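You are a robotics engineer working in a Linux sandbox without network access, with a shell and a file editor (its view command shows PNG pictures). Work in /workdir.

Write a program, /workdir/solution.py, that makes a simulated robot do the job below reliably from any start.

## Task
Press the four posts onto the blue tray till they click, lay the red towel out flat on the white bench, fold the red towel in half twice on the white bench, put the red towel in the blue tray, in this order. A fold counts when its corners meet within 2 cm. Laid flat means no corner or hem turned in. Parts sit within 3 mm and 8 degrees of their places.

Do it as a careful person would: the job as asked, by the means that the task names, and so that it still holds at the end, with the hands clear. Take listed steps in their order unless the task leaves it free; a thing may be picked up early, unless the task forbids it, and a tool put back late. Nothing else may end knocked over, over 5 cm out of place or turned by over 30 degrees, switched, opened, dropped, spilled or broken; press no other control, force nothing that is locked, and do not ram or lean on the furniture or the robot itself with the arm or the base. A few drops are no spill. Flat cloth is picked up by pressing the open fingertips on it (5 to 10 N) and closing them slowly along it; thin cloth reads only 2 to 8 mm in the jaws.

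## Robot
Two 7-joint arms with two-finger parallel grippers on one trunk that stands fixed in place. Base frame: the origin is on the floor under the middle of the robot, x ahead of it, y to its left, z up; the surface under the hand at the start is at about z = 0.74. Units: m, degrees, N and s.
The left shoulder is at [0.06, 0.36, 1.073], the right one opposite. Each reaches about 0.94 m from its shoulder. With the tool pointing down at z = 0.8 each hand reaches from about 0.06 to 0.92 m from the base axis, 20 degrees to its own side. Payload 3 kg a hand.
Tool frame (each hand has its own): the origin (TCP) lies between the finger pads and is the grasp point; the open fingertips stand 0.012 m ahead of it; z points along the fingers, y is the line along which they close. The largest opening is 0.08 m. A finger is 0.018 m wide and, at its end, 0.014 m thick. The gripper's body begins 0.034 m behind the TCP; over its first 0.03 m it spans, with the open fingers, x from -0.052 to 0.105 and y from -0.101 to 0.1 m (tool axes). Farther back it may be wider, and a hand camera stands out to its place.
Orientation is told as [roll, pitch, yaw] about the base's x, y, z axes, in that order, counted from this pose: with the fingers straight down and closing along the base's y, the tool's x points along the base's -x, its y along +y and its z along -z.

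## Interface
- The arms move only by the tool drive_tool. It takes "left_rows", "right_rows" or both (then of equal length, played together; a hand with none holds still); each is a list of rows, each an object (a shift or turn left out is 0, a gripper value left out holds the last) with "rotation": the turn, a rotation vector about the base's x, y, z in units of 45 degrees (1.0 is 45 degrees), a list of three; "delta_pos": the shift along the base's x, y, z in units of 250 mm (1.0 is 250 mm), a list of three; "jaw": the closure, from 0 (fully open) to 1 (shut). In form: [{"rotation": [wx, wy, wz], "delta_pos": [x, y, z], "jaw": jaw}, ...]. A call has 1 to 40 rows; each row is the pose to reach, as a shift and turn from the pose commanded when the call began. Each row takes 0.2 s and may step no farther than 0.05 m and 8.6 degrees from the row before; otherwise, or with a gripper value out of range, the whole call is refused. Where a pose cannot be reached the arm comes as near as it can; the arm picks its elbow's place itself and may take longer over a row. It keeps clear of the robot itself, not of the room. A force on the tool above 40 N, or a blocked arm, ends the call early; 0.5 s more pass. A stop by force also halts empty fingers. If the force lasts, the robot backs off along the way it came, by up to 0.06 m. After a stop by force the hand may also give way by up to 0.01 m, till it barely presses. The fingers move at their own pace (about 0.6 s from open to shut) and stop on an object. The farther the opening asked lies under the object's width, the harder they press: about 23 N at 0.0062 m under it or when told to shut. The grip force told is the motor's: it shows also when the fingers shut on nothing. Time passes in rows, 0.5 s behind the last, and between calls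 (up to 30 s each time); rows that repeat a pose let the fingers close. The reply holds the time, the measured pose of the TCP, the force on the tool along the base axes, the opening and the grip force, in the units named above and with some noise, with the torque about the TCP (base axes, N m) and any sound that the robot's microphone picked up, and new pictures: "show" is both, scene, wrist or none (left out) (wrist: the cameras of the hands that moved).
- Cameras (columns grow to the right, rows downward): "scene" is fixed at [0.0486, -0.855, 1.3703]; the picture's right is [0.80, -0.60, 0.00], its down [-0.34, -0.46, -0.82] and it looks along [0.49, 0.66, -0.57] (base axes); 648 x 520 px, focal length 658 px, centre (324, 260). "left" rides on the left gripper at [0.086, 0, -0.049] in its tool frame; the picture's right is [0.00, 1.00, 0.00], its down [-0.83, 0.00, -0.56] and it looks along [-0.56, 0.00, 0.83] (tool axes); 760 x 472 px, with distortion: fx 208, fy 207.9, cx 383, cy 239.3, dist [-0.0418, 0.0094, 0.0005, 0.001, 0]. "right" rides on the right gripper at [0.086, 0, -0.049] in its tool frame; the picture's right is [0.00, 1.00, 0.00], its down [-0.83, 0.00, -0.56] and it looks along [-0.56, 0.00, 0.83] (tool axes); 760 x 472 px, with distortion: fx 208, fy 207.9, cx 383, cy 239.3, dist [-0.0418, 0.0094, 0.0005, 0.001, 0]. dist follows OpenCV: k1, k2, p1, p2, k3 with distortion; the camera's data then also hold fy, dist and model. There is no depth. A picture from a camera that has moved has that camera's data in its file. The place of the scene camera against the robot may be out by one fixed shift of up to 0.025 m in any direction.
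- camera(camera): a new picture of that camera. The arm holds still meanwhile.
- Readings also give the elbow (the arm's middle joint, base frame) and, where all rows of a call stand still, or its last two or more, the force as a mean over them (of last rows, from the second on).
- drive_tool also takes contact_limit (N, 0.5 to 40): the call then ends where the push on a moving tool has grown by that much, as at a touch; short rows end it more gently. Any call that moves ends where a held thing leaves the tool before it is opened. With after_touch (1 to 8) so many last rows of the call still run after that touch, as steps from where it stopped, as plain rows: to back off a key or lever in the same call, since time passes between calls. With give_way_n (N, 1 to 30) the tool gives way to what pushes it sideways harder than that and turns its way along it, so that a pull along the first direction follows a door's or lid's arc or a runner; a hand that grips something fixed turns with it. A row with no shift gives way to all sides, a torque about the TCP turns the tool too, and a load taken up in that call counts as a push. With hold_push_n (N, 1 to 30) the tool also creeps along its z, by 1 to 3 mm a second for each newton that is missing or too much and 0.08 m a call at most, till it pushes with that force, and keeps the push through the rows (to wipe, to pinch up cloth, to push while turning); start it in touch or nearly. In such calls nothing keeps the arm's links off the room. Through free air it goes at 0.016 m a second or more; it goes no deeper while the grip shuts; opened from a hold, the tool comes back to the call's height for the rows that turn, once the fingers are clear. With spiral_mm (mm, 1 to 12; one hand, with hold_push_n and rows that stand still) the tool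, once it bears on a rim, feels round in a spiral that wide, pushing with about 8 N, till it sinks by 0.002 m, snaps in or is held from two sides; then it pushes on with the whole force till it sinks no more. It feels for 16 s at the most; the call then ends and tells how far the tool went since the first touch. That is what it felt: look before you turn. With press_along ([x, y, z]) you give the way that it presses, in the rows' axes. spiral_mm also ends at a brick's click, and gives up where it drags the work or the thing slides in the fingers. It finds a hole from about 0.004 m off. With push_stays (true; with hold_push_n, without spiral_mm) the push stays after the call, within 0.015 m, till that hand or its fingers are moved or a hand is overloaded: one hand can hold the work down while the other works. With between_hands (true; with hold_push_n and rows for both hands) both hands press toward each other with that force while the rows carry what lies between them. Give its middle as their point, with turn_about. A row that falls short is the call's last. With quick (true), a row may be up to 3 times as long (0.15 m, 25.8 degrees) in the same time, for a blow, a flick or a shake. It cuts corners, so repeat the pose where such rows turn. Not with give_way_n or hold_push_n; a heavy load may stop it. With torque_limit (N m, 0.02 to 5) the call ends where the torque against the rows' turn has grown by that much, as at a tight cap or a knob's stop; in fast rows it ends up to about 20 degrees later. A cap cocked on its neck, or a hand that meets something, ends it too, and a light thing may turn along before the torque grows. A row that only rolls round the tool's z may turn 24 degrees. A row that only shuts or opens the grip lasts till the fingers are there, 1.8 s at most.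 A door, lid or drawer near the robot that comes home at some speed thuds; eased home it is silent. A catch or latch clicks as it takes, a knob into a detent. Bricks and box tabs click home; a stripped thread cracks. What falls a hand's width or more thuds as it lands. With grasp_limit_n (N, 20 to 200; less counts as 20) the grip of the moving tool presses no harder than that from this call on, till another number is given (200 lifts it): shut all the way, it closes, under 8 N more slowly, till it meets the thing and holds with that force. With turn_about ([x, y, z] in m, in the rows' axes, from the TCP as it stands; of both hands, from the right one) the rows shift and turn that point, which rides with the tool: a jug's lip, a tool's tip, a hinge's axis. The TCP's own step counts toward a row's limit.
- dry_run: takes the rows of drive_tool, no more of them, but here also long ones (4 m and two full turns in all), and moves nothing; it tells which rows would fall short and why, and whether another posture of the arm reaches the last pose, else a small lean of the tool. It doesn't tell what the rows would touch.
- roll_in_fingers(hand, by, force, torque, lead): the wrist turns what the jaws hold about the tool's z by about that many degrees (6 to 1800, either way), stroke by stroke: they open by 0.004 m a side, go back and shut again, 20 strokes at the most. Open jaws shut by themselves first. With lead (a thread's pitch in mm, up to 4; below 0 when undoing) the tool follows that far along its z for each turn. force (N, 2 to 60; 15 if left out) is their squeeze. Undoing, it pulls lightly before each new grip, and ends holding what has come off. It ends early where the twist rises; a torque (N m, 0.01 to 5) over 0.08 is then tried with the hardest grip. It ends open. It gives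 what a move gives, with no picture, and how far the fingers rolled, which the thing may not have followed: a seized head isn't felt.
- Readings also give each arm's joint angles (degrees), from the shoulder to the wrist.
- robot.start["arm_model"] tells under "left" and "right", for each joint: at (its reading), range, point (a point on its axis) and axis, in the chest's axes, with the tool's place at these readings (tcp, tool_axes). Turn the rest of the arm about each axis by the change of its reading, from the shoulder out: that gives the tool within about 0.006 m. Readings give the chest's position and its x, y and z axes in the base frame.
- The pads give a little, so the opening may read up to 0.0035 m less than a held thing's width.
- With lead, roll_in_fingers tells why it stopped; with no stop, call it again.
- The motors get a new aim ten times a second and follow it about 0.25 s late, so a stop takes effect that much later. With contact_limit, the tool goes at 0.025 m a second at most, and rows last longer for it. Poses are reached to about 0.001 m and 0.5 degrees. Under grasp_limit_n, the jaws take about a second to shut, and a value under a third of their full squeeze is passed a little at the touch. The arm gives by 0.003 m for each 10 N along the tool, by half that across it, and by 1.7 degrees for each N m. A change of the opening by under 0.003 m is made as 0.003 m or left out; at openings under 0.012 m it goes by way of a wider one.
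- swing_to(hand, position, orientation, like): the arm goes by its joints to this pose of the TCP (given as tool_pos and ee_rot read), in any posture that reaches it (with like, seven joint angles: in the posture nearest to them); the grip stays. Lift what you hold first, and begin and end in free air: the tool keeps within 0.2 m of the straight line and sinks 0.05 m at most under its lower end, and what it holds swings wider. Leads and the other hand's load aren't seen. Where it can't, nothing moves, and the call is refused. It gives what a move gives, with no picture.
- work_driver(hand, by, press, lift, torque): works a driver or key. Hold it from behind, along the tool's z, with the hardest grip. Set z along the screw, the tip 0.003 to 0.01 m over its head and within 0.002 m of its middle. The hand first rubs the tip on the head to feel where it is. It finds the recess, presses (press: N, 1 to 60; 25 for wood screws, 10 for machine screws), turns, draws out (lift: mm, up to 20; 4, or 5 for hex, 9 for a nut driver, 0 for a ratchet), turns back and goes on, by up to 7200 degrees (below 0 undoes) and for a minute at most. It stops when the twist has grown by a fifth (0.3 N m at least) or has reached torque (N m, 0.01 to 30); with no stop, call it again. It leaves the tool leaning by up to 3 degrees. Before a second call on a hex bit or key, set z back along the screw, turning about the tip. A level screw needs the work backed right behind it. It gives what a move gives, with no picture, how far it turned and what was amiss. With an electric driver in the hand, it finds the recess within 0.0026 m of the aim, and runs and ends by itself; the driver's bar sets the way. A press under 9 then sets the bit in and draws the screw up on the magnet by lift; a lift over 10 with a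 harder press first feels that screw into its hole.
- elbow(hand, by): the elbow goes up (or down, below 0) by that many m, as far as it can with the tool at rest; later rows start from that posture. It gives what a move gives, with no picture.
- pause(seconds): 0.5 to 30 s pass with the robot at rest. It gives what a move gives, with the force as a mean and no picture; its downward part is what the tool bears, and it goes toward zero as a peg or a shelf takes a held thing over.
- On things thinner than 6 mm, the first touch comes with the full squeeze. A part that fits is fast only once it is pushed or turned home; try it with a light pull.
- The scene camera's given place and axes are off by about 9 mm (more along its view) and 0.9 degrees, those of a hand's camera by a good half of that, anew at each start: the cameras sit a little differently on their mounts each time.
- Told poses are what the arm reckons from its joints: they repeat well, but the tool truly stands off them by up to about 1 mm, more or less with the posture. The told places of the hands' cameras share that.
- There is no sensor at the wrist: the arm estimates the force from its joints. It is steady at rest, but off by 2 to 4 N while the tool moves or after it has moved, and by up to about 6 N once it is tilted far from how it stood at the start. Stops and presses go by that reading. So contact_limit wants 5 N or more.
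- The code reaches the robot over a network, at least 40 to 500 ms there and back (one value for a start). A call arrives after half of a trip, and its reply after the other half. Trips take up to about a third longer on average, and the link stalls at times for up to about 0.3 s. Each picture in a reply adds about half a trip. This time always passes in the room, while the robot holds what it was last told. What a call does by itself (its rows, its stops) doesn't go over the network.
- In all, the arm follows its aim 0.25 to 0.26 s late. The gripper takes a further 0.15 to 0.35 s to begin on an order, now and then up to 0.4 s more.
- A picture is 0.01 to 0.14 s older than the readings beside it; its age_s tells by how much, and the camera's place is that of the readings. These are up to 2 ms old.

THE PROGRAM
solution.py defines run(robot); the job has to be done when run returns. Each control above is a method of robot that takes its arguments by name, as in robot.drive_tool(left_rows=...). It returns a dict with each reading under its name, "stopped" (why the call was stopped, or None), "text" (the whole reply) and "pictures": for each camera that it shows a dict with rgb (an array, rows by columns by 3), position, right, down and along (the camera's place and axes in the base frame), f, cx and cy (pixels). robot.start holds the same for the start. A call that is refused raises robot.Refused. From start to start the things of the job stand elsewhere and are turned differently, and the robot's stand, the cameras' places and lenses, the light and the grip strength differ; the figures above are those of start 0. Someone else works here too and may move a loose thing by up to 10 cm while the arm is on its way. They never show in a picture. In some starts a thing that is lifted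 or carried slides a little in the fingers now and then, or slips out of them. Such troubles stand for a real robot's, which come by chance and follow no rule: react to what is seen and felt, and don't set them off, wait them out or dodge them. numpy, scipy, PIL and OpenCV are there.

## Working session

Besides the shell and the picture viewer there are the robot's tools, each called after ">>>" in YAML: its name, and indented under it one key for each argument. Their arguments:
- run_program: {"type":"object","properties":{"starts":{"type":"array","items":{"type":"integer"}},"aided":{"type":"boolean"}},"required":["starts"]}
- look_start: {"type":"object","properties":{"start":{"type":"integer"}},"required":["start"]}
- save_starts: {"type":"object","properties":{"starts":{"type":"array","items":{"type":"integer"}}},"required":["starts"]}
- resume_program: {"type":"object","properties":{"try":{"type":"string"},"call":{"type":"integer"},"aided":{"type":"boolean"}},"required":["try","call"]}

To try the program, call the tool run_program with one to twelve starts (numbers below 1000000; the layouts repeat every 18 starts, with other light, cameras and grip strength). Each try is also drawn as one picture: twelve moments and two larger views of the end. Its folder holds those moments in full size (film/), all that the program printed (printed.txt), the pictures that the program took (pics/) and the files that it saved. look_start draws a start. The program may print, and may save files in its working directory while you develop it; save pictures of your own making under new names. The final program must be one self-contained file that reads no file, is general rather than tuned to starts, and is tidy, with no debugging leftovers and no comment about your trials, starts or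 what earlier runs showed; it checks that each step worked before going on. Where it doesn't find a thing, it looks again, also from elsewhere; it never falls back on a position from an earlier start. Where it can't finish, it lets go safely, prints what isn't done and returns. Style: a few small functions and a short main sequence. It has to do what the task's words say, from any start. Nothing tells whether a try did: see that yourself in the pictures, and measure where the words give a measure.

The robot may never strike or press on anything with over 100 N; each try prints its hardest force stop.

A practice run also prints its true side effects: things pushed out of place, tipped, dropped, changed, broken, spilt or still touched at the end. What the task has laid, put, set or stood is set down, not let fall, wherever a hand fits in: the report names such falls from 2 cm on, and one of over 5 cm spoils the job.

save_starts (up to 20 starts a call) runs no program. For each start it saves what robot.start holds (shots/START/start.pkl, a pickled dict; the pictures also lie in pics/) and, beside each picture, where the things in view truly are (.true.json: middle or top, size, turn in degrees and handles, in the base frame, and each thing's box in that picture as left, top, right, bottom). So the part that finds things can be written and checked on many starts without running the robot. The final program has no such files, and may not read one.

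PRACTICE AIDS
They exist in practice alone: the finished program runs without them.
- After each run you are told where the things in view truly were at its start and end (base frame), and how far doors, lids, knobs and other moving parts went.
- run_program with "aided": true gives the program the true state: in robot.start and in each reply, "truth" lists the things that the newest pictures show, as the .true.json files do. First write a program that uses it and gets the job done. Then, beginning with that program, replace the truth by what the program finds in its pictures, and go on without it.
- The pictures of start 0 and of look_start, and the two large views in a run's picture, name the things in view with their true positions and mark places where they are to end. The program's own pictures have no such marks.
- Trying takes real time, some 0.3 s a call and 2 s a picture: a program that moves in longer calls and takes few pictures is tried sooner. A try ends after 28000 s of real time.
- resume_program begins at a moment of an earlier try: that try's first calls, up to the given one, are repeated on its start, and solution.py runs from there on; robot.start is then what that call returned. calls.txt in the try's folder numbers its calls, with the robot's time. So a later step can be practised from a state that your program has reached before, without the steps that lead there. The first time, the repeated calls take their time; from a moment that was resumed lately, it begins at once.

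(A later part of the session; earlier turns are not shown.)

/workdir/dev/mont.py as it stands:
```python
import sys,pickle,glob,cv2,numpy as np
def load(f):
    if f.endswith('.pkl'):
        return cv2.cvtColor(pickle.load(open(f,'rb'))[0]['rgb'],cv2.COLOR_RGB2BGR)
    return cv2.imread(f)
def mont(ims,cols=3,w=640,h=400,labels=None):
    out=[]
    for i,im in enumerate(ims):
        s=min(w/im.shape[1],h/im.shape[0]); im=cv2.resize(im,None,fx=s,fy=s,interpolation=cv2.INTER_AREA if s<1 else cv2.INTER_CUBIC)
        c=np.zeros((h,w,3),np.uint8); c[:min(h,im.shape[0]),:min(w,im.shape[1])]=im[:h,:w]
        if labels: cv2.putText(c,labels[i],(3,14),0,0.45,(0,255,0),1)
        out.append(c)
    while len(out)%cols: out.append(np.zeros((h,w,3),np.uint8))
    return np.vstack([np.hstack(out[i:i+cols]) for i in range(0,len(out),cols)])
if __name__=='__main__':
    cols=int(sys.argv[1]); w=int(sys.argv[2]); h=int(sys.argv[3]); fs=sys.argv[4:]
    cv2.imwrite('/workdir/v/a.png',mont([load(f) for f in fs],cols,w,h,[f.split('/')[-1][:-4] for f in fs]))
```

View /workdir/v/a.png

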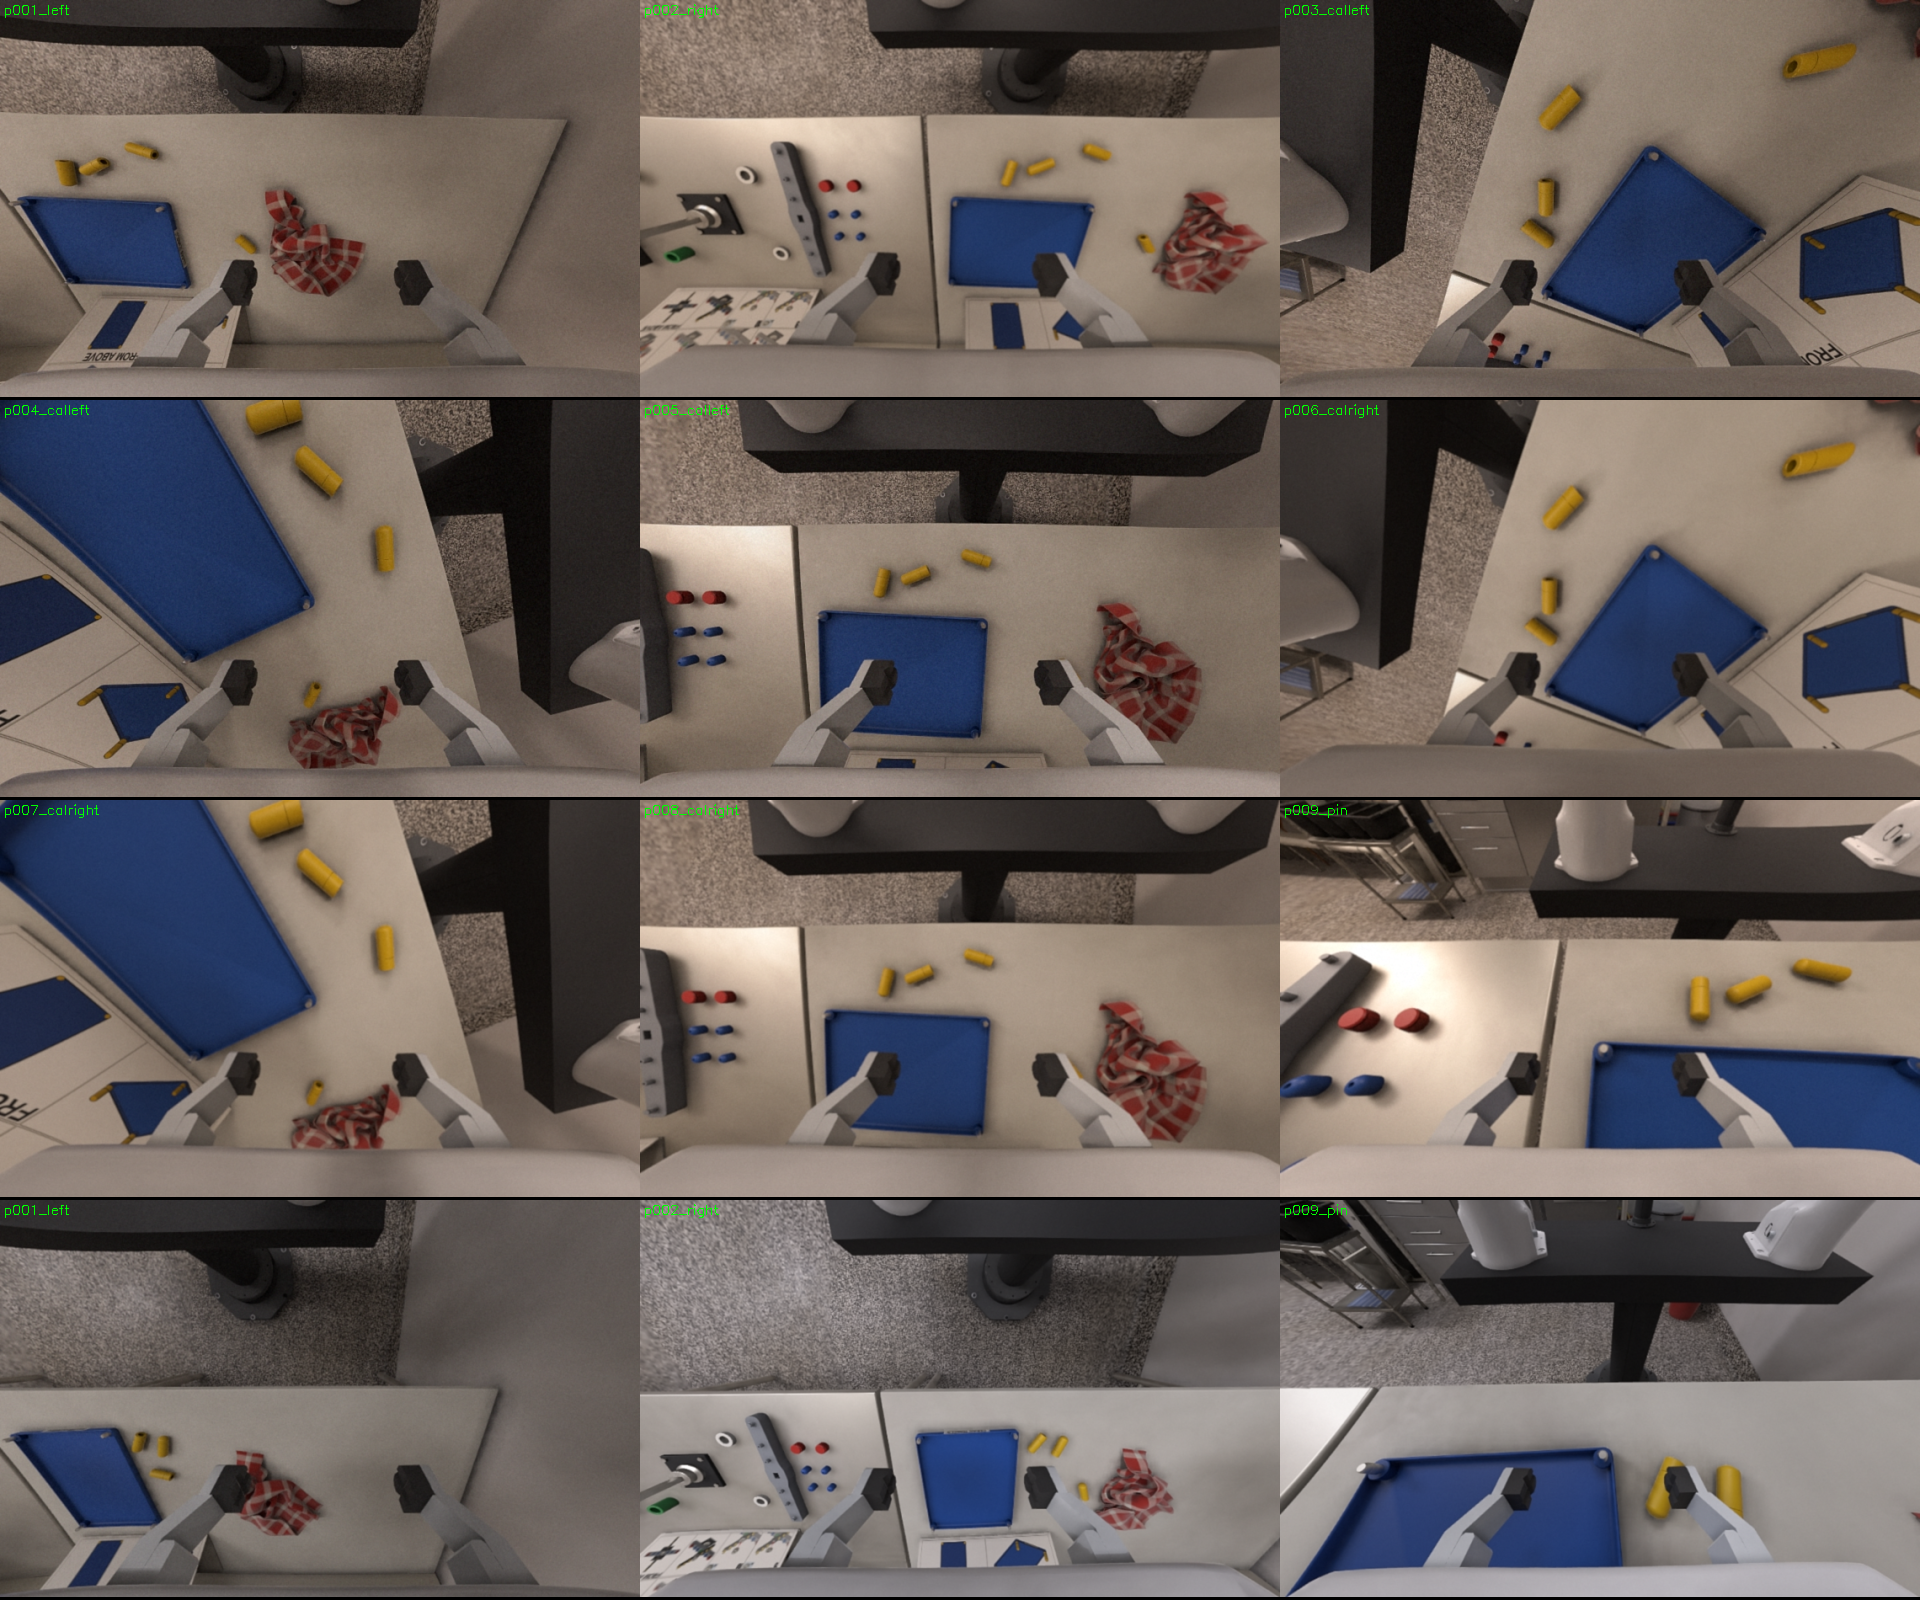

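```bash
cd /workdir; cat > dev/vis.py <<'EOF'
import numpy as np, cv2
from scipy.optimize import least_squares
from scipy.spatial.transform import Rotation as Rot
TABLE=0.74
def turn(axis, d): return Rot.from_euler(axis, d, degrees=True).as_matrix()
class View:
    def __init__(self, picture, mount=np.zeros(6)):
        self.picture = picture
        rgb = cv2.GaussianBlur(picture['rgb'].astype(np.float32), (0, 0), .6) + 1
        grey = rgb[(rgb.min(2) > .65 * rgb.max(2)) & (rgb[..., 1] > 60)]
        white = np.median(grey / grey[:, 1:2], 0) if len(grey) else np.ones(3)
        self.rgb = (rgb / white).astype(np.float32)
        self.K = np.array([[picture['f'], 0, picture['cx']], [0, picture.get('fy', picture['f']), picture['cy']], [0, 0, 1.]])
        self.dist = np.array(picture.get('dist', np.zeros(5)), float)
        self.correct(mount)
    def correct(self, mount):
        told = np.column_stack([self.picture[k] for k in ('right', 'down', 'along')])
        self.eye = self.picture['position'] + told @ mount[:3]
        self.axes = told @ Rot.from_rotvec(mount[3:]).as_matrix()
    def pixels(self, points):
        local = (np.asarray(points) - self.eye) @ self.axes
        x, y = np.moveaxis(local[..., :2] / np.maximum(local[..., 2:], 1e-3), -1, 0)
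        rr = x * x + y * y
        k1, k2, p1, p2, _ = self.dist
        gain = 1 + k1 * rr + k2 * rr * rr
        u, v = x * gain + 2 * p1 * x * y + p2 * (rr + 2 * x * x), y * gain + p1 * (rr + 2 * y * y) + 2 * p2 * x * y
        return np.stack([u, v], -1) * self.K[[0, 1], [0, 1]] + self.K[:2, 2]
    def ground(self, pixels, z=TABLE):
        flat = cv2.undistortPoints(np.reshape(pixels, (-1, 1, 2)).astype(float), self.K, self.dist)[:, 0]
        rays = np.c_[flat, np.ones(len(flat))] @ self.axes.T
        return self.eye + rays * ((z - self.eye[2]) / np.minimum(rays[:, 2:], -1e-3))
    def blobs(self, colour, least=25):
        r, g, b = np.moveaxis(self.rgb, -1, 0)
        mask = {'yellow': (g - b > .42 * g) & (g > .55 * r) & (r > 25), 'blue': (b - r > .4 * b) & (b > 1.15 * g) & (b > 22)}[colour]
        outlines = cv2.findContours(mask.astype(np.uint8), cv2.RETR_EXTERNAL, cv2.CHAIN_APPROX_NONE)[0]
        return [o[:, 0].astype(float) for o in outlines if cv2.contourArea(o) >= least]
FAN = np.array([[np.cos(a), np.sin(a)] for a in np.radians(np.arange(0, 360, 15))]).T
def solid(profile):
    a = np.radians(np.arange(0, 360, 15))
    return np.vstack([np.c_[np.full(len(a), s), r * np.cos(a), r * np.sin(a)] for s, r in profile])
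def make_post(L=.056,r=.0105,cap=.0105,flat=0.):
    return solid([(L/2, r)]+[(-L/2+cap-cap*np.sin(t), flat+(r-flat)*np.cos(t)) for t in np.radians([0,20,40,60,75,90])])
POST = make_post()
def misfit(view, outline, points):
    return (view.pixels(points) @ FAN).max(0) - (outline @ FAN).max(0) - .3
def lying(pose,model=None):
    return (POST if model is None else model) @ turn('z', pose[2]).T + [pose[0], pose[1], TABLE + .0105]
def find_posts(view):
    found = []
    for o in view.blobs('yellow'):
        flat = view.ground(o, TABLE + .0105)[:, :2]
        (x, y), (a, b), yaw = cv2.minAreaRect(flat.astype(np.float32))
        if not .04 < max(a, b) < .1: continue
        yaw += 90 * (b > a)
        fits = [least_squares(lambda p: misfit(view, o, lying(p)), [x, y, yaw + k], x_scale=[.001, .001, 3], max_nfev=12) for k in (0, 180)]
        fits.sort(key=lambda f: f.cost)
        found.append((fits[0].x, o, np.sqrt(fits[0].cost / 12), np.sqrt(fits[1].cost / 12), np.ptp(o,axis=0).max()))
    return found
EOF
cat > dev/tcal.py <<'EOF'
import sys,pickle,glob,json,time; sys.path.insert(0,'dev')
from vis import *
import vis
np.set_printoptions(precision=1,suppress=True,linewidth=200)
for st in [0,2,4,5,7,10,14,16]:
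    T=[t for t in json.load(open(f'shots/{st}/pics/000_scene.true.json'))['things'] if t['name']=='yellow post']
    TP=np.array([[*t['centre'][:2],t['yaw']] for t in T])
    obs=[];views=[]
    for f in sorted(glob.glob(f'runs/004_start{st}/p*.pkl')):
        if 'pin' in f: continue
        v=View(pickle.load(open(f,'rb'))[0]); h=int('right' in f); 
        for p,o,e1,e2,sz in find_posts(v):
            k=np.linalg.norm(TP[:,:2]-p[:2],axis=1).argmin()
            d=np.linalg.norm(TP[k,:2]-p[:2])
            if st in (4,): print(f[-16:],k,(p[:2]-TP[k,:2])*1000,round((p[2]-TP[k,2]+180)%360-180),round(e1,2),round(e2,2),sz)
            if d<.03 and e1<.3+.03*sz: obs.append((v,h,k,o,p,e2-e1))
    x0=np.zeros(12+12)
    for k in range(4):
        c=[o for o in obs if o[2]==k]
        x0[12+3*k:15+3*k]=max(c,key=lambda o:o[5])[4] if c else TP[k]
    def res(x):
        out=[x[:12]/np.tile([.006,.006,.008,.01,.01,.01],2)]
        for v,h,k,o,p,_ in obs:
            v.correct(x[6*h:6*h+6]); out.append(misfit(v,o,lying(x[12+3*k:15+3*k])))
        return np.concatenate(out)
    t0=time.time()
    r=least_squares(res,x0,loss='soft_l1',x_scale=np.r_[np.tile([.001]*3+[.003]*3,2),np.tile([.001,.001,3],4)],max_nfev=20)
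    x=r.x; E=x[12:].reshape(4,3)-TP; E[:,:2]*=1000; E[:,2]=(E[:,2]+180)%360-180
    print(st,len(obs),'rms %.2f mean %.2f'%(r.fun[12:].std(),r.fun[12:].mean()),'L',x[:3]*1000,np.degrees(x[3:6]),'R',x[6:9]*1000,np.degrees(x[9:12]),'err',E.ravel(),round(time.time()-t0,1))
    np.save(f'runs/004_start{st}/mount.npy',x)
    pickle.dump([(o[0].picture,o[1],o[2],o[3]) for o in obs],open(f'runs/004_start{st}/obs.bin','wb'))
EOF
python3 dev/tcal.py
```

```text
0 31 rms 0.67 mean 0.32 L [-0.7  5.   8.6] [-0.2 -0.2  0. ] R [ 0.   4.7 -5.3] [ 0.3 -0.7 -0.3] err [  -0.3    0.9  179.5    0.8    1.   179.9   -0.2    0.2 -179.4   -0.7    0.8 -179.6] 0.8
2 16 rms 0.51 mean 0.36 L [ 2.7  3.2 -6.4] [ 0.1  0.2 -0.1] R [ 0.8  7.  -7.1] [ 0.2  0.4 -0.1] err [   5.6    2.1   -0.2   -3.8   -0.6 -179.    -0.9   -1.1  179.7   -0.8   -2.3  179.7] 0.3
t4/p001_left.pkl 1 [-2.6 -2.3] 178 0.76 0.97 23.0
t4/p001_left.pkl 0 [-5.1 -9.2] 176 0.58 0.86 30.0
t4/p001_left.pkl 3 [-7.1 -3.7] -5 0.81 0.86 39.0
t4/p001_left.pkl 2 [-3.9  0.8] 1 0.4 0.45 38.0
4/p002_right.pkl 1 [-2.8 -3. ] -180 0.76 0.82 20.0
4/p002_right.pkl 0 [-2.3 -0.3] -180 1.01 1.15 29.0
4/p002_right.pkl 3 [-2.5 -1.1] 179 0.7 0.8 32.0
4/p002_right.pkl 2 [-1.   3.2] -1 0.79 0.85 32.0
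p003_calleft.pkl 1 [ 390.4 -253.3] 127 2.66 2.68 24.0
p003_calleft.pkl 1 [ 501.8 -139.9] 122 4.54 4.57 28.0
p003_calleft.pkl 1 [ 234.9 -154.4] 127 7.62 7.68 21.0
p003_calleft.pkl 0 [-1.1  0.9] 178 0.82 1.18 37.0
p003_calleft.pkl 1 [307.3 -55.7] 129 7.25 7.32 35.0
p003_calleft.pkl 3 [-0.6  0.7] 178 0.56 0.88 44.0
p003_calleft.pkl 2 [-0.6  0.9] 179 0.62 1.27 52.0
p003_calleft.pkl 1 [ 2.2 -0.3] 180 0.28 0.57 86.0
p004_calleft.pkl 1 [ 405.3 -219.6] 148 2.4 2.42 27.0
p004_calleft.pkl 1 [ 241.1 -144. ] 161 6.48 6.52 13.0
p004_calleft.pkl 1 [ 1.1 -3.8] -180 0.46 0.55 29.0
p004_calleft.pkl 2 [-1.4 -1. ] 179 0.61 0.98 54.0
p004_calleft.pkl 3 [-2.  -1.2] 179 0.53 1.3 58.0
p004_calleft.pkl 0 [-5.   1.1] -7 2.21 2.66 66.0
p005_calleft.pkl 0 [-2.3 -2.5] 179 0.74 0.88 33.0
p005_calleft.pkl 3 [-2.2 -2.1] 179 0.53 0.84 34.0
p005_calleft.pkl 2 [-2.3 -1.7] 179 0.66 0.82 34.0
006_calright.pkl 1 [ 389.4 -247.1] 126 3.24 3.26 23.0
006_calright.pkl 1 [ 492.5 -134.4] 120 7.02 7.05 23.0
006_calright.pkl 1 [ 234.1 -151.1] 128 8.03 8.09 21.0
006_calright.pkl 0 [2.1 6.2] 177 1.77 1.96 35.0
006_calright.pkl 1 [303.1 -53.2] 128 8.87 8.94 31.0
006_calright.pkl 3 [2.  3.7] 179 1.26 1.52 43.0
006_calright.pkl 2 [2.2 0.7] 178 1.43 1.82 49.0
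006_calright.pkl 1 [-0.4 -1.2] 179 0.55 0.86 85.0
007_calright.pkl 1 [467.3 -87.9] 165 5.56 5.58 12.0
007_calright.pkl 1 [ 371.2 -217.1] 151 3.75 3.77 23.0
007_calright.pkl 1 [ 222.7 -144.3] 162 7.07 7.11 12.0
007_calright.pkl 1 [-6.2 -6.6] -178 0.96 1.07 28.0
007_calright.pkl 2 [-2.7 -2.6] 180 1.12 1.3 53.0
007_calright.pkl 3 [-2.7  0.1] 180 1.37 1.93 55.0
007_calright.pkl 0 [-2.   2.2] 177 2.36 2.47 63.0
008_calright.pkl 0 [-2.9  4.3] 178 1.32 1.42 32.0
008_calright.pkl 3 [-3.2  2.8] 180 1.06 1.28 32.0
008_calright.pkl 2 [-2.1  4.4] 0 1.17 1.19 33.0
4 27 rms 0.85 mean 0.45 L [-3.6 -0.7 -1.3] [-0.5  0.8 -0.3] R [-1.7  3.5 -6.9] [-0.1 -0.2 -0.2] err [  -3.5    0.3   -2.     1.9    2.3 -179.2   -1.3   -1.2  179.4   -0.2   -1.7  178.8] 0.5
5 19 rms 0.74 mean 0.38 L [ -3.6  -1.6 -10.5] [-0.1  0.2 -0.2] R [  4.2   5.3 -14.9] [ 0.1 -0.7 -0.3] err [  -3.    -1.6  179.3    0.1    1.8 -179.8   -2.2    1.1  179.7    4.3   -0.3  179.6] 0.4
7 25 rms 0.65 mean 0.29 L [-2.4 -0.1  0.1] [0.  0.6 0. ] R [  2.4  -4.3 -12.8] [0.3 0.3 0.4] err [   0.1   -1.6 -179.7    1.     1.   179.7   -1.2    0.1  179.7   -0.3   -1.7  179.9] 0.5
10 8 rms 0.55 mean 0.15 L [  2.6   8.3 -12.4] [ 0.  -0.5 -0.2] R [ -3.6   2.6 -25.3] [ 1.  -0.8 -0. ] err [   5.9   -1.8    0.2    2.8   -0.7 -179.5   -3.3    0.5  180.     1.1    0.5 -179.4] 0.2
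14 23 rms 0.52 mean 0.37 L [ 3.2  7.4 -0.7] [-0.   0.1  0.2] R [-0.8 -0.8  1.4] [ 0.2  0.6 -0.3] err [   0.2   -0.1  179.8   -2.6   -1.3  179.7    0.3    1.1  180.     1.2    0.4 -179.4] 0.4
16 26 rms 0.70 mean 0.42 L [-0.5 -2.6  0.5] [0.3 0.2 0.4] R [-2.8  3.3 -1.5] [ 0.8  0.4 -0.1] err [  -1.6    1.  -179.3   -0.8    0.6 -179.8    2.6    0.5 -179.8    1.9   -0.2 -180. ] 0.6
```

```bash
cd /workdir; cat > dev/tshape.py <<'EOF'
import sys,pickle,glob,json,time; sys.path.insert(0,'dev')
from vis import *
np.set_printoptions(precision=1,suppress=True,linewidth=200)
for st in [0,2,4,5,7,14,16]:
    T=[t for t in json.load(open(f'shots/{st}/pics/000_scene.true.json'))['things'] if t['name']=='yellow post']
    TP=np.array([[*t['centre'][:2],t['yaw']+180] for t in T])
    obs=[(View(p),h,k,o) for p,h,k,o in pickle.load(open(f'runs/004_start{st}/obs.bin','rb'))]
    obs=[o for o in obs if o[3].min()>1 and o[3][:,0].max()<758]
    x0=np.r_[np.zeros(12),TP.ravel(),.056,.0105,.008,.003,0,0]
    def res(x):
        out=[x[:12]/np.tile([.006,.006,.008,.01,.01,.01],2), (x[12:24]-TP.ravel())/np.tile([.0003,.0003,.3],4)]
        M=make_post(*x[24:28])
        for v,h,k,o in obs:
            v.correct(x[6*h:6*h+6]); out.append(misfit(v,o,lying(x[12+3*k:15+3*k],M))+x[28+h])
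        return np.concatenate(out)
    r=least_squares(res,x0,loss='soft_l1',f_scale=.5,x_scale=np.r_[np.tile([.001]*3+[.003]*3,2),np.tile([.001,.001,3],4),[.001]*4,1,1],max_nfev=30)
    x=r.x
    print(st,len(obs),'rms %.2f'%(r.fun[24:].std()),'L',x[:3]*1000,np.degrees(x[3:6]),'R',x[6:9]*1000,np.degrees(x[9:12]),x[24:28]*1000,x[28:])
    np.save(f'runs/004_start{st}/mount.npy',x)
a=cv2.imread('runs/002_start0/pics/004_right.png')[230:310,320:450]; cv2.imwrite('v/a.png',cv2.resize(a,None,fx=6,fy=6,interpolation=cv2.INTER_CUBIC))
EOF
python3 dev/tshape.py
```

```text
0 31 rms 0.57 L [ 0.2  3.4 11.2] [-0.4 -0.4  0. ] R [-1.2  3.3 -2.6] [ 0.2 -0.5 -0.2] [55.3  9.8  6.3 -0.8] [-0.4 -0.3]
2 16 rms 0.39 L [ 3.2  2.9 -4.2] [-0.   0.1 -0.2] R [ 1.5  5.6 -5.2] [-0.   0.5 -0.1] [54.6 10.1  6.   3.7] [-0.4 -0.7]
4 26 rms 0.55 L [-3.  -0.6  0.1] [-0.4  0.6 -0.3] R [-2.   3.  -4.9] [-0.1 -0.1 -0.2] [55.7 10.3  6.2  0.3] [-0.7 -0.8]
5 19 rms 0.57 L [-3.6 -4.3 -4.4] [-0.4  0.2 -0.1] R [ 0.8  2.7 -8.6] [-0.2  0.  -0.1] [53.9  9.6  5.8  0.1] [-0.3 -0.1]
7 25 rms 0.53 L [-0.7 -0.7  3.8] [ 0.   0.3 -0.1] R [ 1.4 -6.1 -8.2] [0.1 0.5 0.4] [55.1 10.1  5.6  1.6] [-0.5 -0.6]
14 23 rms 0.37 L [3.9 6.8 1.5] [-0.  -0.1  0.1] R [-1.1 -2.1  3.4] [ 0.   0.6 -0.4] [54.9  9.9  5.7  1.3] [-0.4 -0.3]
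16 26 rms 0.56 L [ 0.5 -3.7  3.5] [0.1 0.  0.4] R [-3.7  1.3  0.9] [0.4 0.5 0. ] [55.5 10.1  5.7 -2.6] [-0.7 -0.5]
```

View /workdir/v/a.png

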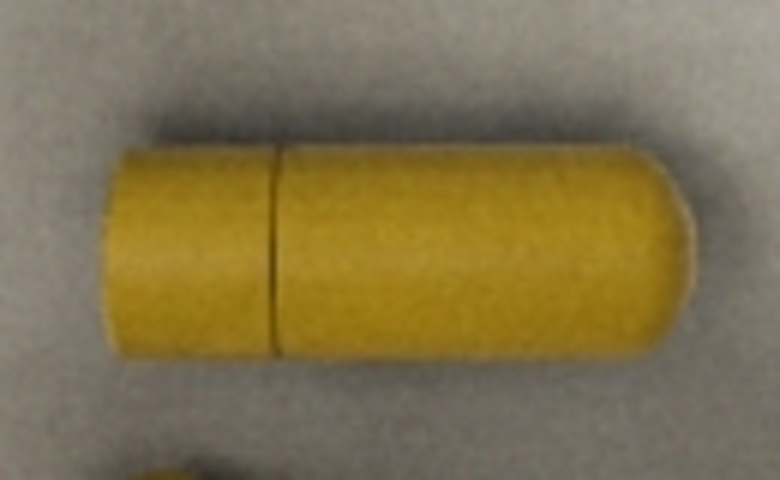

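```bash
cd /workdir; python3 - <<'EOF'
import re
s=open('dev/vis.py').read()
s=s.replace("""        r, g, b = np.moveaxis(self.rgb, -1, 0)
        mask""","""        r, g, b = np.moveaxis(cv2.resize(self.rgb, None, fx=2, fy=2), -1, 0)
        mask""").replace("return [o[:, 0].astype(float) for o in outlines if cv2.contourArea(o) >= least]","return [o[:, 0] / 2 - .25 for o in outlines if cv2.contourArea(o) >= 4 * least]").replace("g - b > .42 * g","g - b > .47 * g")
s=s.replace("L=.056,r=.0105,cap=.0105,flat=0.","L=.055,r=.01,cap=.0058,flat=0.").replace("- .3\n","- .3\n").replace("TABLE + .0105]","TABLE + .0103]")
open('dev/vis.py','w').write(s)
EOF
sed -i 's/if st in (4,): print/if 0: print/; s/if d<.03 and e1<.3+.03\*sz:/if d<.03 and e1<.3+.03*sz and o.min()>1 and o[:,0].max()<757:/; s/t\[.yaw.\]\] for t in T/t["yaw"]+180] for t in T/' dev/tcal.py; python3 dev/tcal.py; python3 dev/tshape.py
```

```text
0 31 rms 0.60 mean 0.30 L [-0.6  4.6  9.1] [-0.3 -0.2  0.1] R [-0.3  4.2 -4.7] [ 0.3 -0.7 -0.3] err [-0.3  1.4 -0.7  0.5  0.6 -0.   0.2 -0.2  0.5 -0.9  0.5  0.5] 0.6
2 15 rms 0.44 mean 0.38 L [ 2.5  3.2 -6.9] [ 0.1  0.2 -0.1] R [ 1.5  8.  -7. ] [ 0.3  0.3 -0.1] err [  4.9   1.9 179.5  -3.4  -0.9   0.8  -0.1  -1.4  -0.5  -1.   -1.9   0. ] 0.3
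4 26 rms 0.53 mean 0.42 L [-3.5 -0.8 -0.8] [-0.5  0.7 -0.3] R [-1.6  3.6 -6.5] [-0.1 -0.2 -0.2] err [-0.1 -0.9 -2.9  1.1  0.9  0.6 -0.9 -0.7 -0.3 -0.3 -1.1 -1. ] 0.5
5 20 rms 0.70 mean 0.38 L [ -3.8  -2.3 -10.6] [-0.2  0.1  0. ] R [  4.6   5.2 -13.8] [ 0.1 -0.6 -0.3] err [-2.9 -0.4 -0.5  0.9  1.4  0.2 -1.8  0.7 -0.1  4.4 -0.8 -0.4] 0.3
7 25 rms 0.60 mean 0.31 L [-2.2 -0.3  0.5] [-0.   0.6  0. ] R [  2.5  -4.3 -12.5] [0.3 0.3 0.4] err [ 0.3 -1.   0.4  1.7  1.2 -0.2 -0.7 -0.1 -0.5 -0.8 -1.4 -0.2] 0.5
10 8 rms 0.41 mean 0.15 L [  2.    7.5 -12. ] [-0.1 -0.3 -0.2] R [ -4.5   2.8 -26.2] [ 1.1 -0.8 -0. ] err [   5.7   -0.9 -179.9    2.    -0.8   -0.    -3.4    0.1   -0.1    0.8    1.1    0.4] 0.2
14 23 rms 0.43 mean 0.37 L [ 3.3  7.6 -0.5] [0.1 0.1 0.1] R [-0.7 -1.1  1.6] [ 0.2  0.6 -0.4] err [ 0.7 -0.6 -0.1 -2.1 -0.7 -0.3  0.5  0.6  0.   0.6  0.2  0.2] 0.3
16 25 rms 0.58 mean 0.40 L [-0.7 -3.1  0.5] [0.1 0.3 0.5] R [-2.6  3.  -1.4] [ 0.7  0.3 -0.1] err [-2.3  1.2  0.6 -0.5  0.2  0.1  2.5  1.1 -0.   1.2 -0.2  0. ] 0.3
0 31 rms 0.55 L [ 0.2  3.3 11.4] [-0.4 -0.4  0. ] R [-1.3  3.1 -2.5] [ 0.1 -0.5 -0.2] [55.3  9.8  6.2 -0.9] [-0.5 -0.3]
2 15 rms 0.35 L [ 3.2  2.9 -4. ] [-0.   0.1 -0.2] R [ 1.8  5.6 -4.8] [-0.   0.4 -0.1] [54.4 10.   5.5  3.8] [-0.5 -0.9]
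4 26 rms 0.50 L [-3.  -0.6  0.4] [-0.4  0.6 -0.3] R [-2.   3.1 -4.7] [-0.1 -0.1 -0.2] [55.7 10.4  6.   0.3] [-0.8 -0.9]
5 20 rms 0.56 L [-3.4 -4.6 -4. ] [-0.4  0.1 -0.1] R [ 1.8  2.4 -7.9] [-0.3  0.  -0.2] [54.   9.5  5.8  0.1] [-0.5 -0.3]
7 25 rms 0.52 L [-0.8 -1.   4. ] [-0.   0.3 -0.1] R [ 1.5 -6.  -8.1] [0.1 0.5 0.4] [55.1 10.1  5.6  1.5] [-0.7 -0.7]
14 23 rms 0.34 L [4.  6.6 1.8] [-0.  -0.1  0.1] R [-1.1 -2.4  3.9] [-0.   0.6 -0.4] [54.9  9.9  5.7  1.3] [-0.5 -0.5]
16 25 rms 0.49 L [ 0.3 -4.4  3.5] [0.  0.1 0.4] R [-3.7  1.   1. ] [0.4 0.5 0. ] [55.4 10.   5.6 -2.6] [-0.7 -0.6]
```

```bash
cd /workdir; cat > dev/tshow.py <<'EOF'
import sys,pickle,glob,json,time; sys.path.insert(0,'dev')
from vis import *
from mont import mont
ims=[]
for st in (5,0):
  x=np.load(f'runs/004_start{st}/mount.npy')
  for p,h,k,o in pickle.load(open(f'runs/004_start{st}/obs.bin','rb'))[:20]:
    v=View(p,x[6*h:6*h+6]); c=o.mean(0).astype(int); R=int(np.ptp(o,axis=0).max()*.65)+3
    s=160/(2*R); A=np.array([[s,0,80-s*c[0]],[0,s,80-s*c[1]]])
    im=cv2.warpAffine(p['rgb'][...,::-1].copy(),A,(160,160),flags=cv2.INTER_CUBIC)
    cv2.polylines(im,[((o@A[:,:2].T+A[:,2])*16).astype(np.int32)],True,(255,0,0),1,cv2.LINE_AA,4)
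    m=cv2.convexHull(v.pixels(lying(x[12+3*k:15+3*k])).astype('f4'))[:,0]
    cv2.polylines(im,[((m@A[:,:2].T+A[:,2])*16).astype(np.int32)],True,(0,0,255),1,cv2.LINE_AA,4)
    ims.append(im)
cv2.imwrite('v/a.png',mont(ims,10,160,160))
EOF
python3 dev/tshow.py
```

```text
(no output)
```

View /workdir/v/a.png

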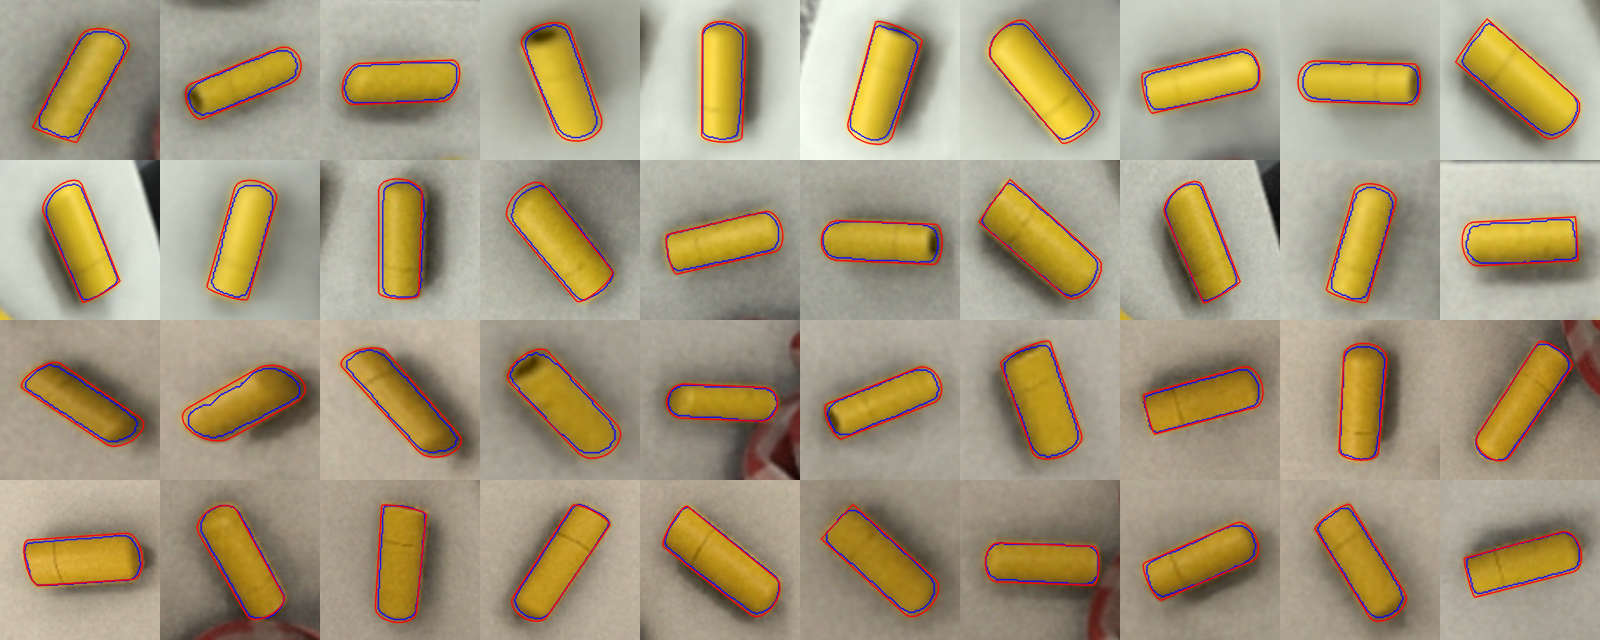

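```bash
cd /workdir; sed -i 's/g - b > .47 \* g/g - b > .3 * g/; s/(g > .55 \* r)/(g > .62 * r)/; s/(outline @ FAN).max(0) - .3/(outline @ FAN).max(0)/' dev/vis.py; sed -i 's/out.append(misfit(v,o,lying(x\[12+3\*k:15+3\*k\])))/m=misfit(v,o,lying(x[12+3*k:15+3*k])); out.append(m[:12]-m[12:]); m=m[:12]+m[12:]; out.append(.2*(m-m.mean()))/' dev/tcal.py;  python3 dev/tcal.py; python3 dev/tshape.py
```

```text
0 32 rms 0.67 mean -0.00 L [-0.1  3.4 11.3] [-0.4 -0.3  0. ] R [-1.7  3.2 -2. ] [ 0.1 -0.4 -0.2] err [-0.8  0.6 -1.2 -0.2  1.1  0.9  0.2  0.4  0.1  0.1  0.2  0.5] 0.8
2 18 rms 0.24 mean 0.01 L [ 3.1  2.4 -5. ] [-0.1  0.1 -0.1] R [-0.1  7.  -5.4] [ 0.3  0.6 -0. ] err [   4.3    1.7 -179.7   -1.5   -0.     0.    -0.6   -0.9   -0.2   -0.9   -1.1   -0.5] 0.5
4 26 rms 0.33 mean -0.00 L [-2.8 -0.6  0.4] [-0.4  0.6 -0.3] R [-2.   3.1 -4.7] [-0.1 -0.1 -0.1] err [-0.3 -1.1 -3.2  0.3 -0.4  0.5 -0.6 -0.9 -0.2 -0.2 -0.6 -1.1] 0.9
5 32 rms 0.65 mean -0.02 L [-2.8 -2.3 -4.5] [ 0.  -0.  -0.1] R [ 1.7  3.1 -9. ] [-0.2 -0.1 -0.1] err [-0.1  0.4 -0.4 -0.  -0.2 -0.3 -0.2  1.1 -0.2  0.8 -0.6 -1.2] 0.8
7 26 rms 0.55 mean 0.01 L [-0.7 -1.   4.2] [ 0.   0.3 -0.1] R [ 0.9 -6.  -7.6] [0.2 0.6 0.5] err [-0.9 -0.4  0.2 -0.6 -0.4 -0.2 -0.3 -0.  -0.7 -0.1 -0.3 -0.5] 0.9
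10 24 rms 0.58 mean -0.02 L [-0.6  4.9 -5.7] [-0.5  0.1  0.1] R [ -0.9  -0.5 -15.3] [ 0.2 -0.6 -0. ] err [ 0.1 -0.5 -0.   0.2  0.4  0.  -0.1 -0.  -0.3 -0.3 -0.2  0.1] 0.7
14 23 rms 0.31 mean 0.01 L [3.7 6.4 1.9] [-0.1 -0.1  0.1] R [-1.5 -2.3  4. ] [ 0.   0.7 -0.3] err [-0.5 -0.4 -0.3 -0.8 -0.  -0.3 -0.8 -0.2  0.5  0.6 -0.6 -0.3] 0.7
16 26 rms 0.64 mean 0.01 L [ 0.  -3.8  3.1] [0.1 0.1 0.4] R [-3.8  1.8  0.7] [0.5 0.5 0. ] err [-0.2  1.1  1.  -0.1  0.3  0.3  1.2  0.4  0.2  0.1  0.2 -0.3] 0.5
0 32 rms 0.62 L [ 0.1  3.4 11.6] [-0.4 -0.4 -0. ] R [-1.5  3.2 -2.2] [ 0.1 -0.4 -0.2] [55.5 10.   6.3 -1.2] [-0.1  0. ]
2 18 rms 0.35 L [ 3.   2.8 -4.1] [-0.   0.1 -0.1] R [ 1.2  6.  -5. ] [ 0.   0.5 -0.1] [54.7 10.3  6.1  3. ] [-0.  -0.3]
4 26 rms 0.41 L [-2.6 -0.6  0.5] [-0.4  0.6 -0.4] R [-1.9  2.9 -4.7] [-0.1 -0.1 -0.2] [55.8 10.5  6.6 -0.2] [-0.3 -0.4]
5 32 rms 0.57 L [-2.6 -2.5 -4.2] [ 0.  -0.1 -0.1] R [ 1.5  2.7 -8.7] [-0.3 -0.  -0.1] [54.8 10.1  6.4  0.5] [-0.3 -0.1]
7 26 rms 0.51 L [-0.6 -0.6  4. ] [ 0.1  0.3 -0.1] R [ 1.2 -6.1 -7.9] [0.1 0.6 0.4] [55.1 10.2  5.8  2.3] [-0.2 -0.2]
14 23 rms 0.36 L [3.9 6.6 1.8] [-0.  -0.1  0.1] R [-1.2 -2.4  3.9] [-0.   0.7 -0.4] [55.  10.   5.9  1.3] [ 0. -0.]
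16 26 rms 0.55 L [ 0.2 -3.8  3.3] [0.1 0.1 0.4] R [-3.7  1.5  0.8] [0.5 0.5 0. ] [55.8 10.4  5.8 -2.7] [-0.4 -0.3]
```

```bash
cd /workdir; cat > dev/tleaf.py <<'EOF'
import sys,pickle,glob,json,time; sys.path.insert(0,'dev')
from vis import *
np.set_printoptions(precision=3,suppress=True,linewidth=200)
def tr(st,name):
    for c in ('scene','right','left'):
        for t in json.load(open(f'shots/{st}/pics/000_{c}.true.json'))['things']:
            if t['name']==name: return t
def ray(v,px):
    flat=cv2.undistortPoints(np.reshape(px,(-1,1,2)).astype(float),v.K,v.dist)[:,0]
    return np.c_[flat,np.ones(len(flat))]@v.axes.T
for st,tp,bt in ((16,(606,100),(489,288)),(6,(643,161),(524,375)),(13,(639,155),(544,343))):
    L=tr(st,'leaflet'); v=View(pickle.load(open(f'shots/{st}/start.pkl','rb'))['pictures']['scene'])
    R=turn('z',L['yaw']+90); o=(v.eye-[*L['centre'][:2],.74])@R; d=ray(v,[tp,bt])@R
    print(st,o+d*((-.21-o[1])/d[:,1:2]))
for st in range(18):
    L=tr(st,'leaflet')
    if L is None: continue
    R=turn('z',L['yaw']+90)
    for c in ('right',):
        v=View(pickle.load(open(f'shots/{st}/start.pkl','rb'))['pictures'][c])
        o=(v.eye-[*L['centre'][:2],.74])@R-[-.095,0,0]; n=np.array([-np.sin(1.0),0,np.cos(1.0)])
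        out=[]
        for b in v.blobs('blue',60):
            d=ray(v,b)@R; P=o+d*(-(o@n)/(d@n))[:,None]
            if P[:,2].min()>0 and abs(P[:,1]).max()<.22:
                m=cv2.moments(P[:,1:].astype('f4')*1000); out.append(np.array([m['m10']/m['m00'],m['m01']/m['m00'],m['m00']/100]).round())
        print(st,c,*out)
# pins
for st in [0,2,4,5,7,10,14,16]:
    x=np.load(f'runs/004_start{st}/mount.npy'); T=tr(st,'blue tray'); pins=[]
    for f in sorted(glob.glob(f'runs/004_start{st}/p*pin.pkl')):
        v=View(pickle.load(open(f,'rb'))[0],x[6:12])
        r,g,b=np.moveaxis(v.rgb,-1,0); m=(b-r<.25*b).astype(np.uint8)
        n,lab,stt,cen=cv2.connectedComponentsWithStats(m)
        k=min([i for i in range(1,n) if 60<stt[i,4]<600],key=lambda i:np.hypot(*(cen[i]-[383,290])))
        P=v.ground(cen[k],.763)[0]; pins.append(P)
        print(st,stt[k],(P-T['centre'])@turn('z',T['yaw']),end=' ')
    print(np.linalg.norm(pins[0]-pins[1]))
EOF
python3 dev/tleaf.py
```

```text
16 [[ 0.055 -0.21   0.303]
 [-0.086 -0.21   0.049]]
6 [[ 0.076 -0.21   0.282]
 [-0.058 -0.21  -0.012]]
13 [[ 0.087 -0.21   0.263]
 [-0.055 -0.21  -0.018]]
0 right [107. 160.  56.] [106.  53.  59.] [-97.  54.  59.]
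1 right [ 16. 226.   1.] [ 94. 168.  47.] [103.  57.  61.] [-103.   57.   62.]
2 right [ 45. 167.   3.] [99. 47. 49.] [-106.   51.   56.]
3 right [102. 169.  56.] [100.  61.  58.] [-104.   65.   58.]
4 right [ 97. 150.  35.] [104.  49.  57.] [-99.  51.  57.]
5 right [ 87. 157.  40.] [99. 49. 56.] [-102.   50.   55.]
6 right [ 11. 219.   1.] [ 96. 161.  54.] [96. 57. 58.] [-103.   58.   58.]
8 right [108. 165.  58.] [105.  56.  61.] [-100.   59.   61.]
12 right [ 90. 156.  55.] [89. 48. 59.] [-115.   50.   59.]
13 right [ 98. 162.  53.] [-104.   56.   58.] [99. 54. 58.]
14 right [ 98. 168.  54.] [62. 58. 22.] [117.  32.   4.] [-107.   60.   61.]
15 right [102. 160.  49.] [-96.  53.  57.] [106.  52.  58.]
16 right [ 88. 171.  34.] [103.  55.  60.] [-101.   57.   60.]
17 right [ 24. 220.   1.] [ 86. 173.  24.] [108.  52.  62.] [-96.  54.  61.]
0 [377 291  12  13 111] [ 0.114 -0.153  0.008] 0 [384 291  12  12 109] [-0.115 -0.154  0.008] 0.2294047101516118
2 [375 283  13  11 109] [0.115 0.154 0.008] 2 [371 284  12  13 118] [-0.115  0.154  0.008] 0.22945321407668243
4 [378 290  12  12 114] [0.114 0.156 0.008] 4 [383 287  12  13 111] [ 0.116 -0.153  0.008] 0.3088710729878217
5 [380 289  12  13 118] [0.117 0.153 0.008] 5 [376 286  12  10  97] [-0.113  0.154  0.008] 0.22964322859296743
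7 [371 301  12  12 107] [ 0.115 -0.153  0.008] 7 [378 297  12  12 102] [-0.114 -0.155  0.008] 0.2291855354039584
10 [381 290  12  10  98] [ 0.114 -0.155  0.008] 10 [385 293  11  12 101] [-0.115 -0.154  0.008] 0.22933560523287577
14 [379 299  13  14 137] [-0.115  0.155  0.008] 14 [372 298  12  13 123] [-0.115 -0.155  0.008] 0.30952338444276434
16 [375 298  12  11 112] [0.111 0.157 0.008] 16 [382 294  12  14 118] [ 0.114 -0.153  0.008] 0.30946523379129115
```

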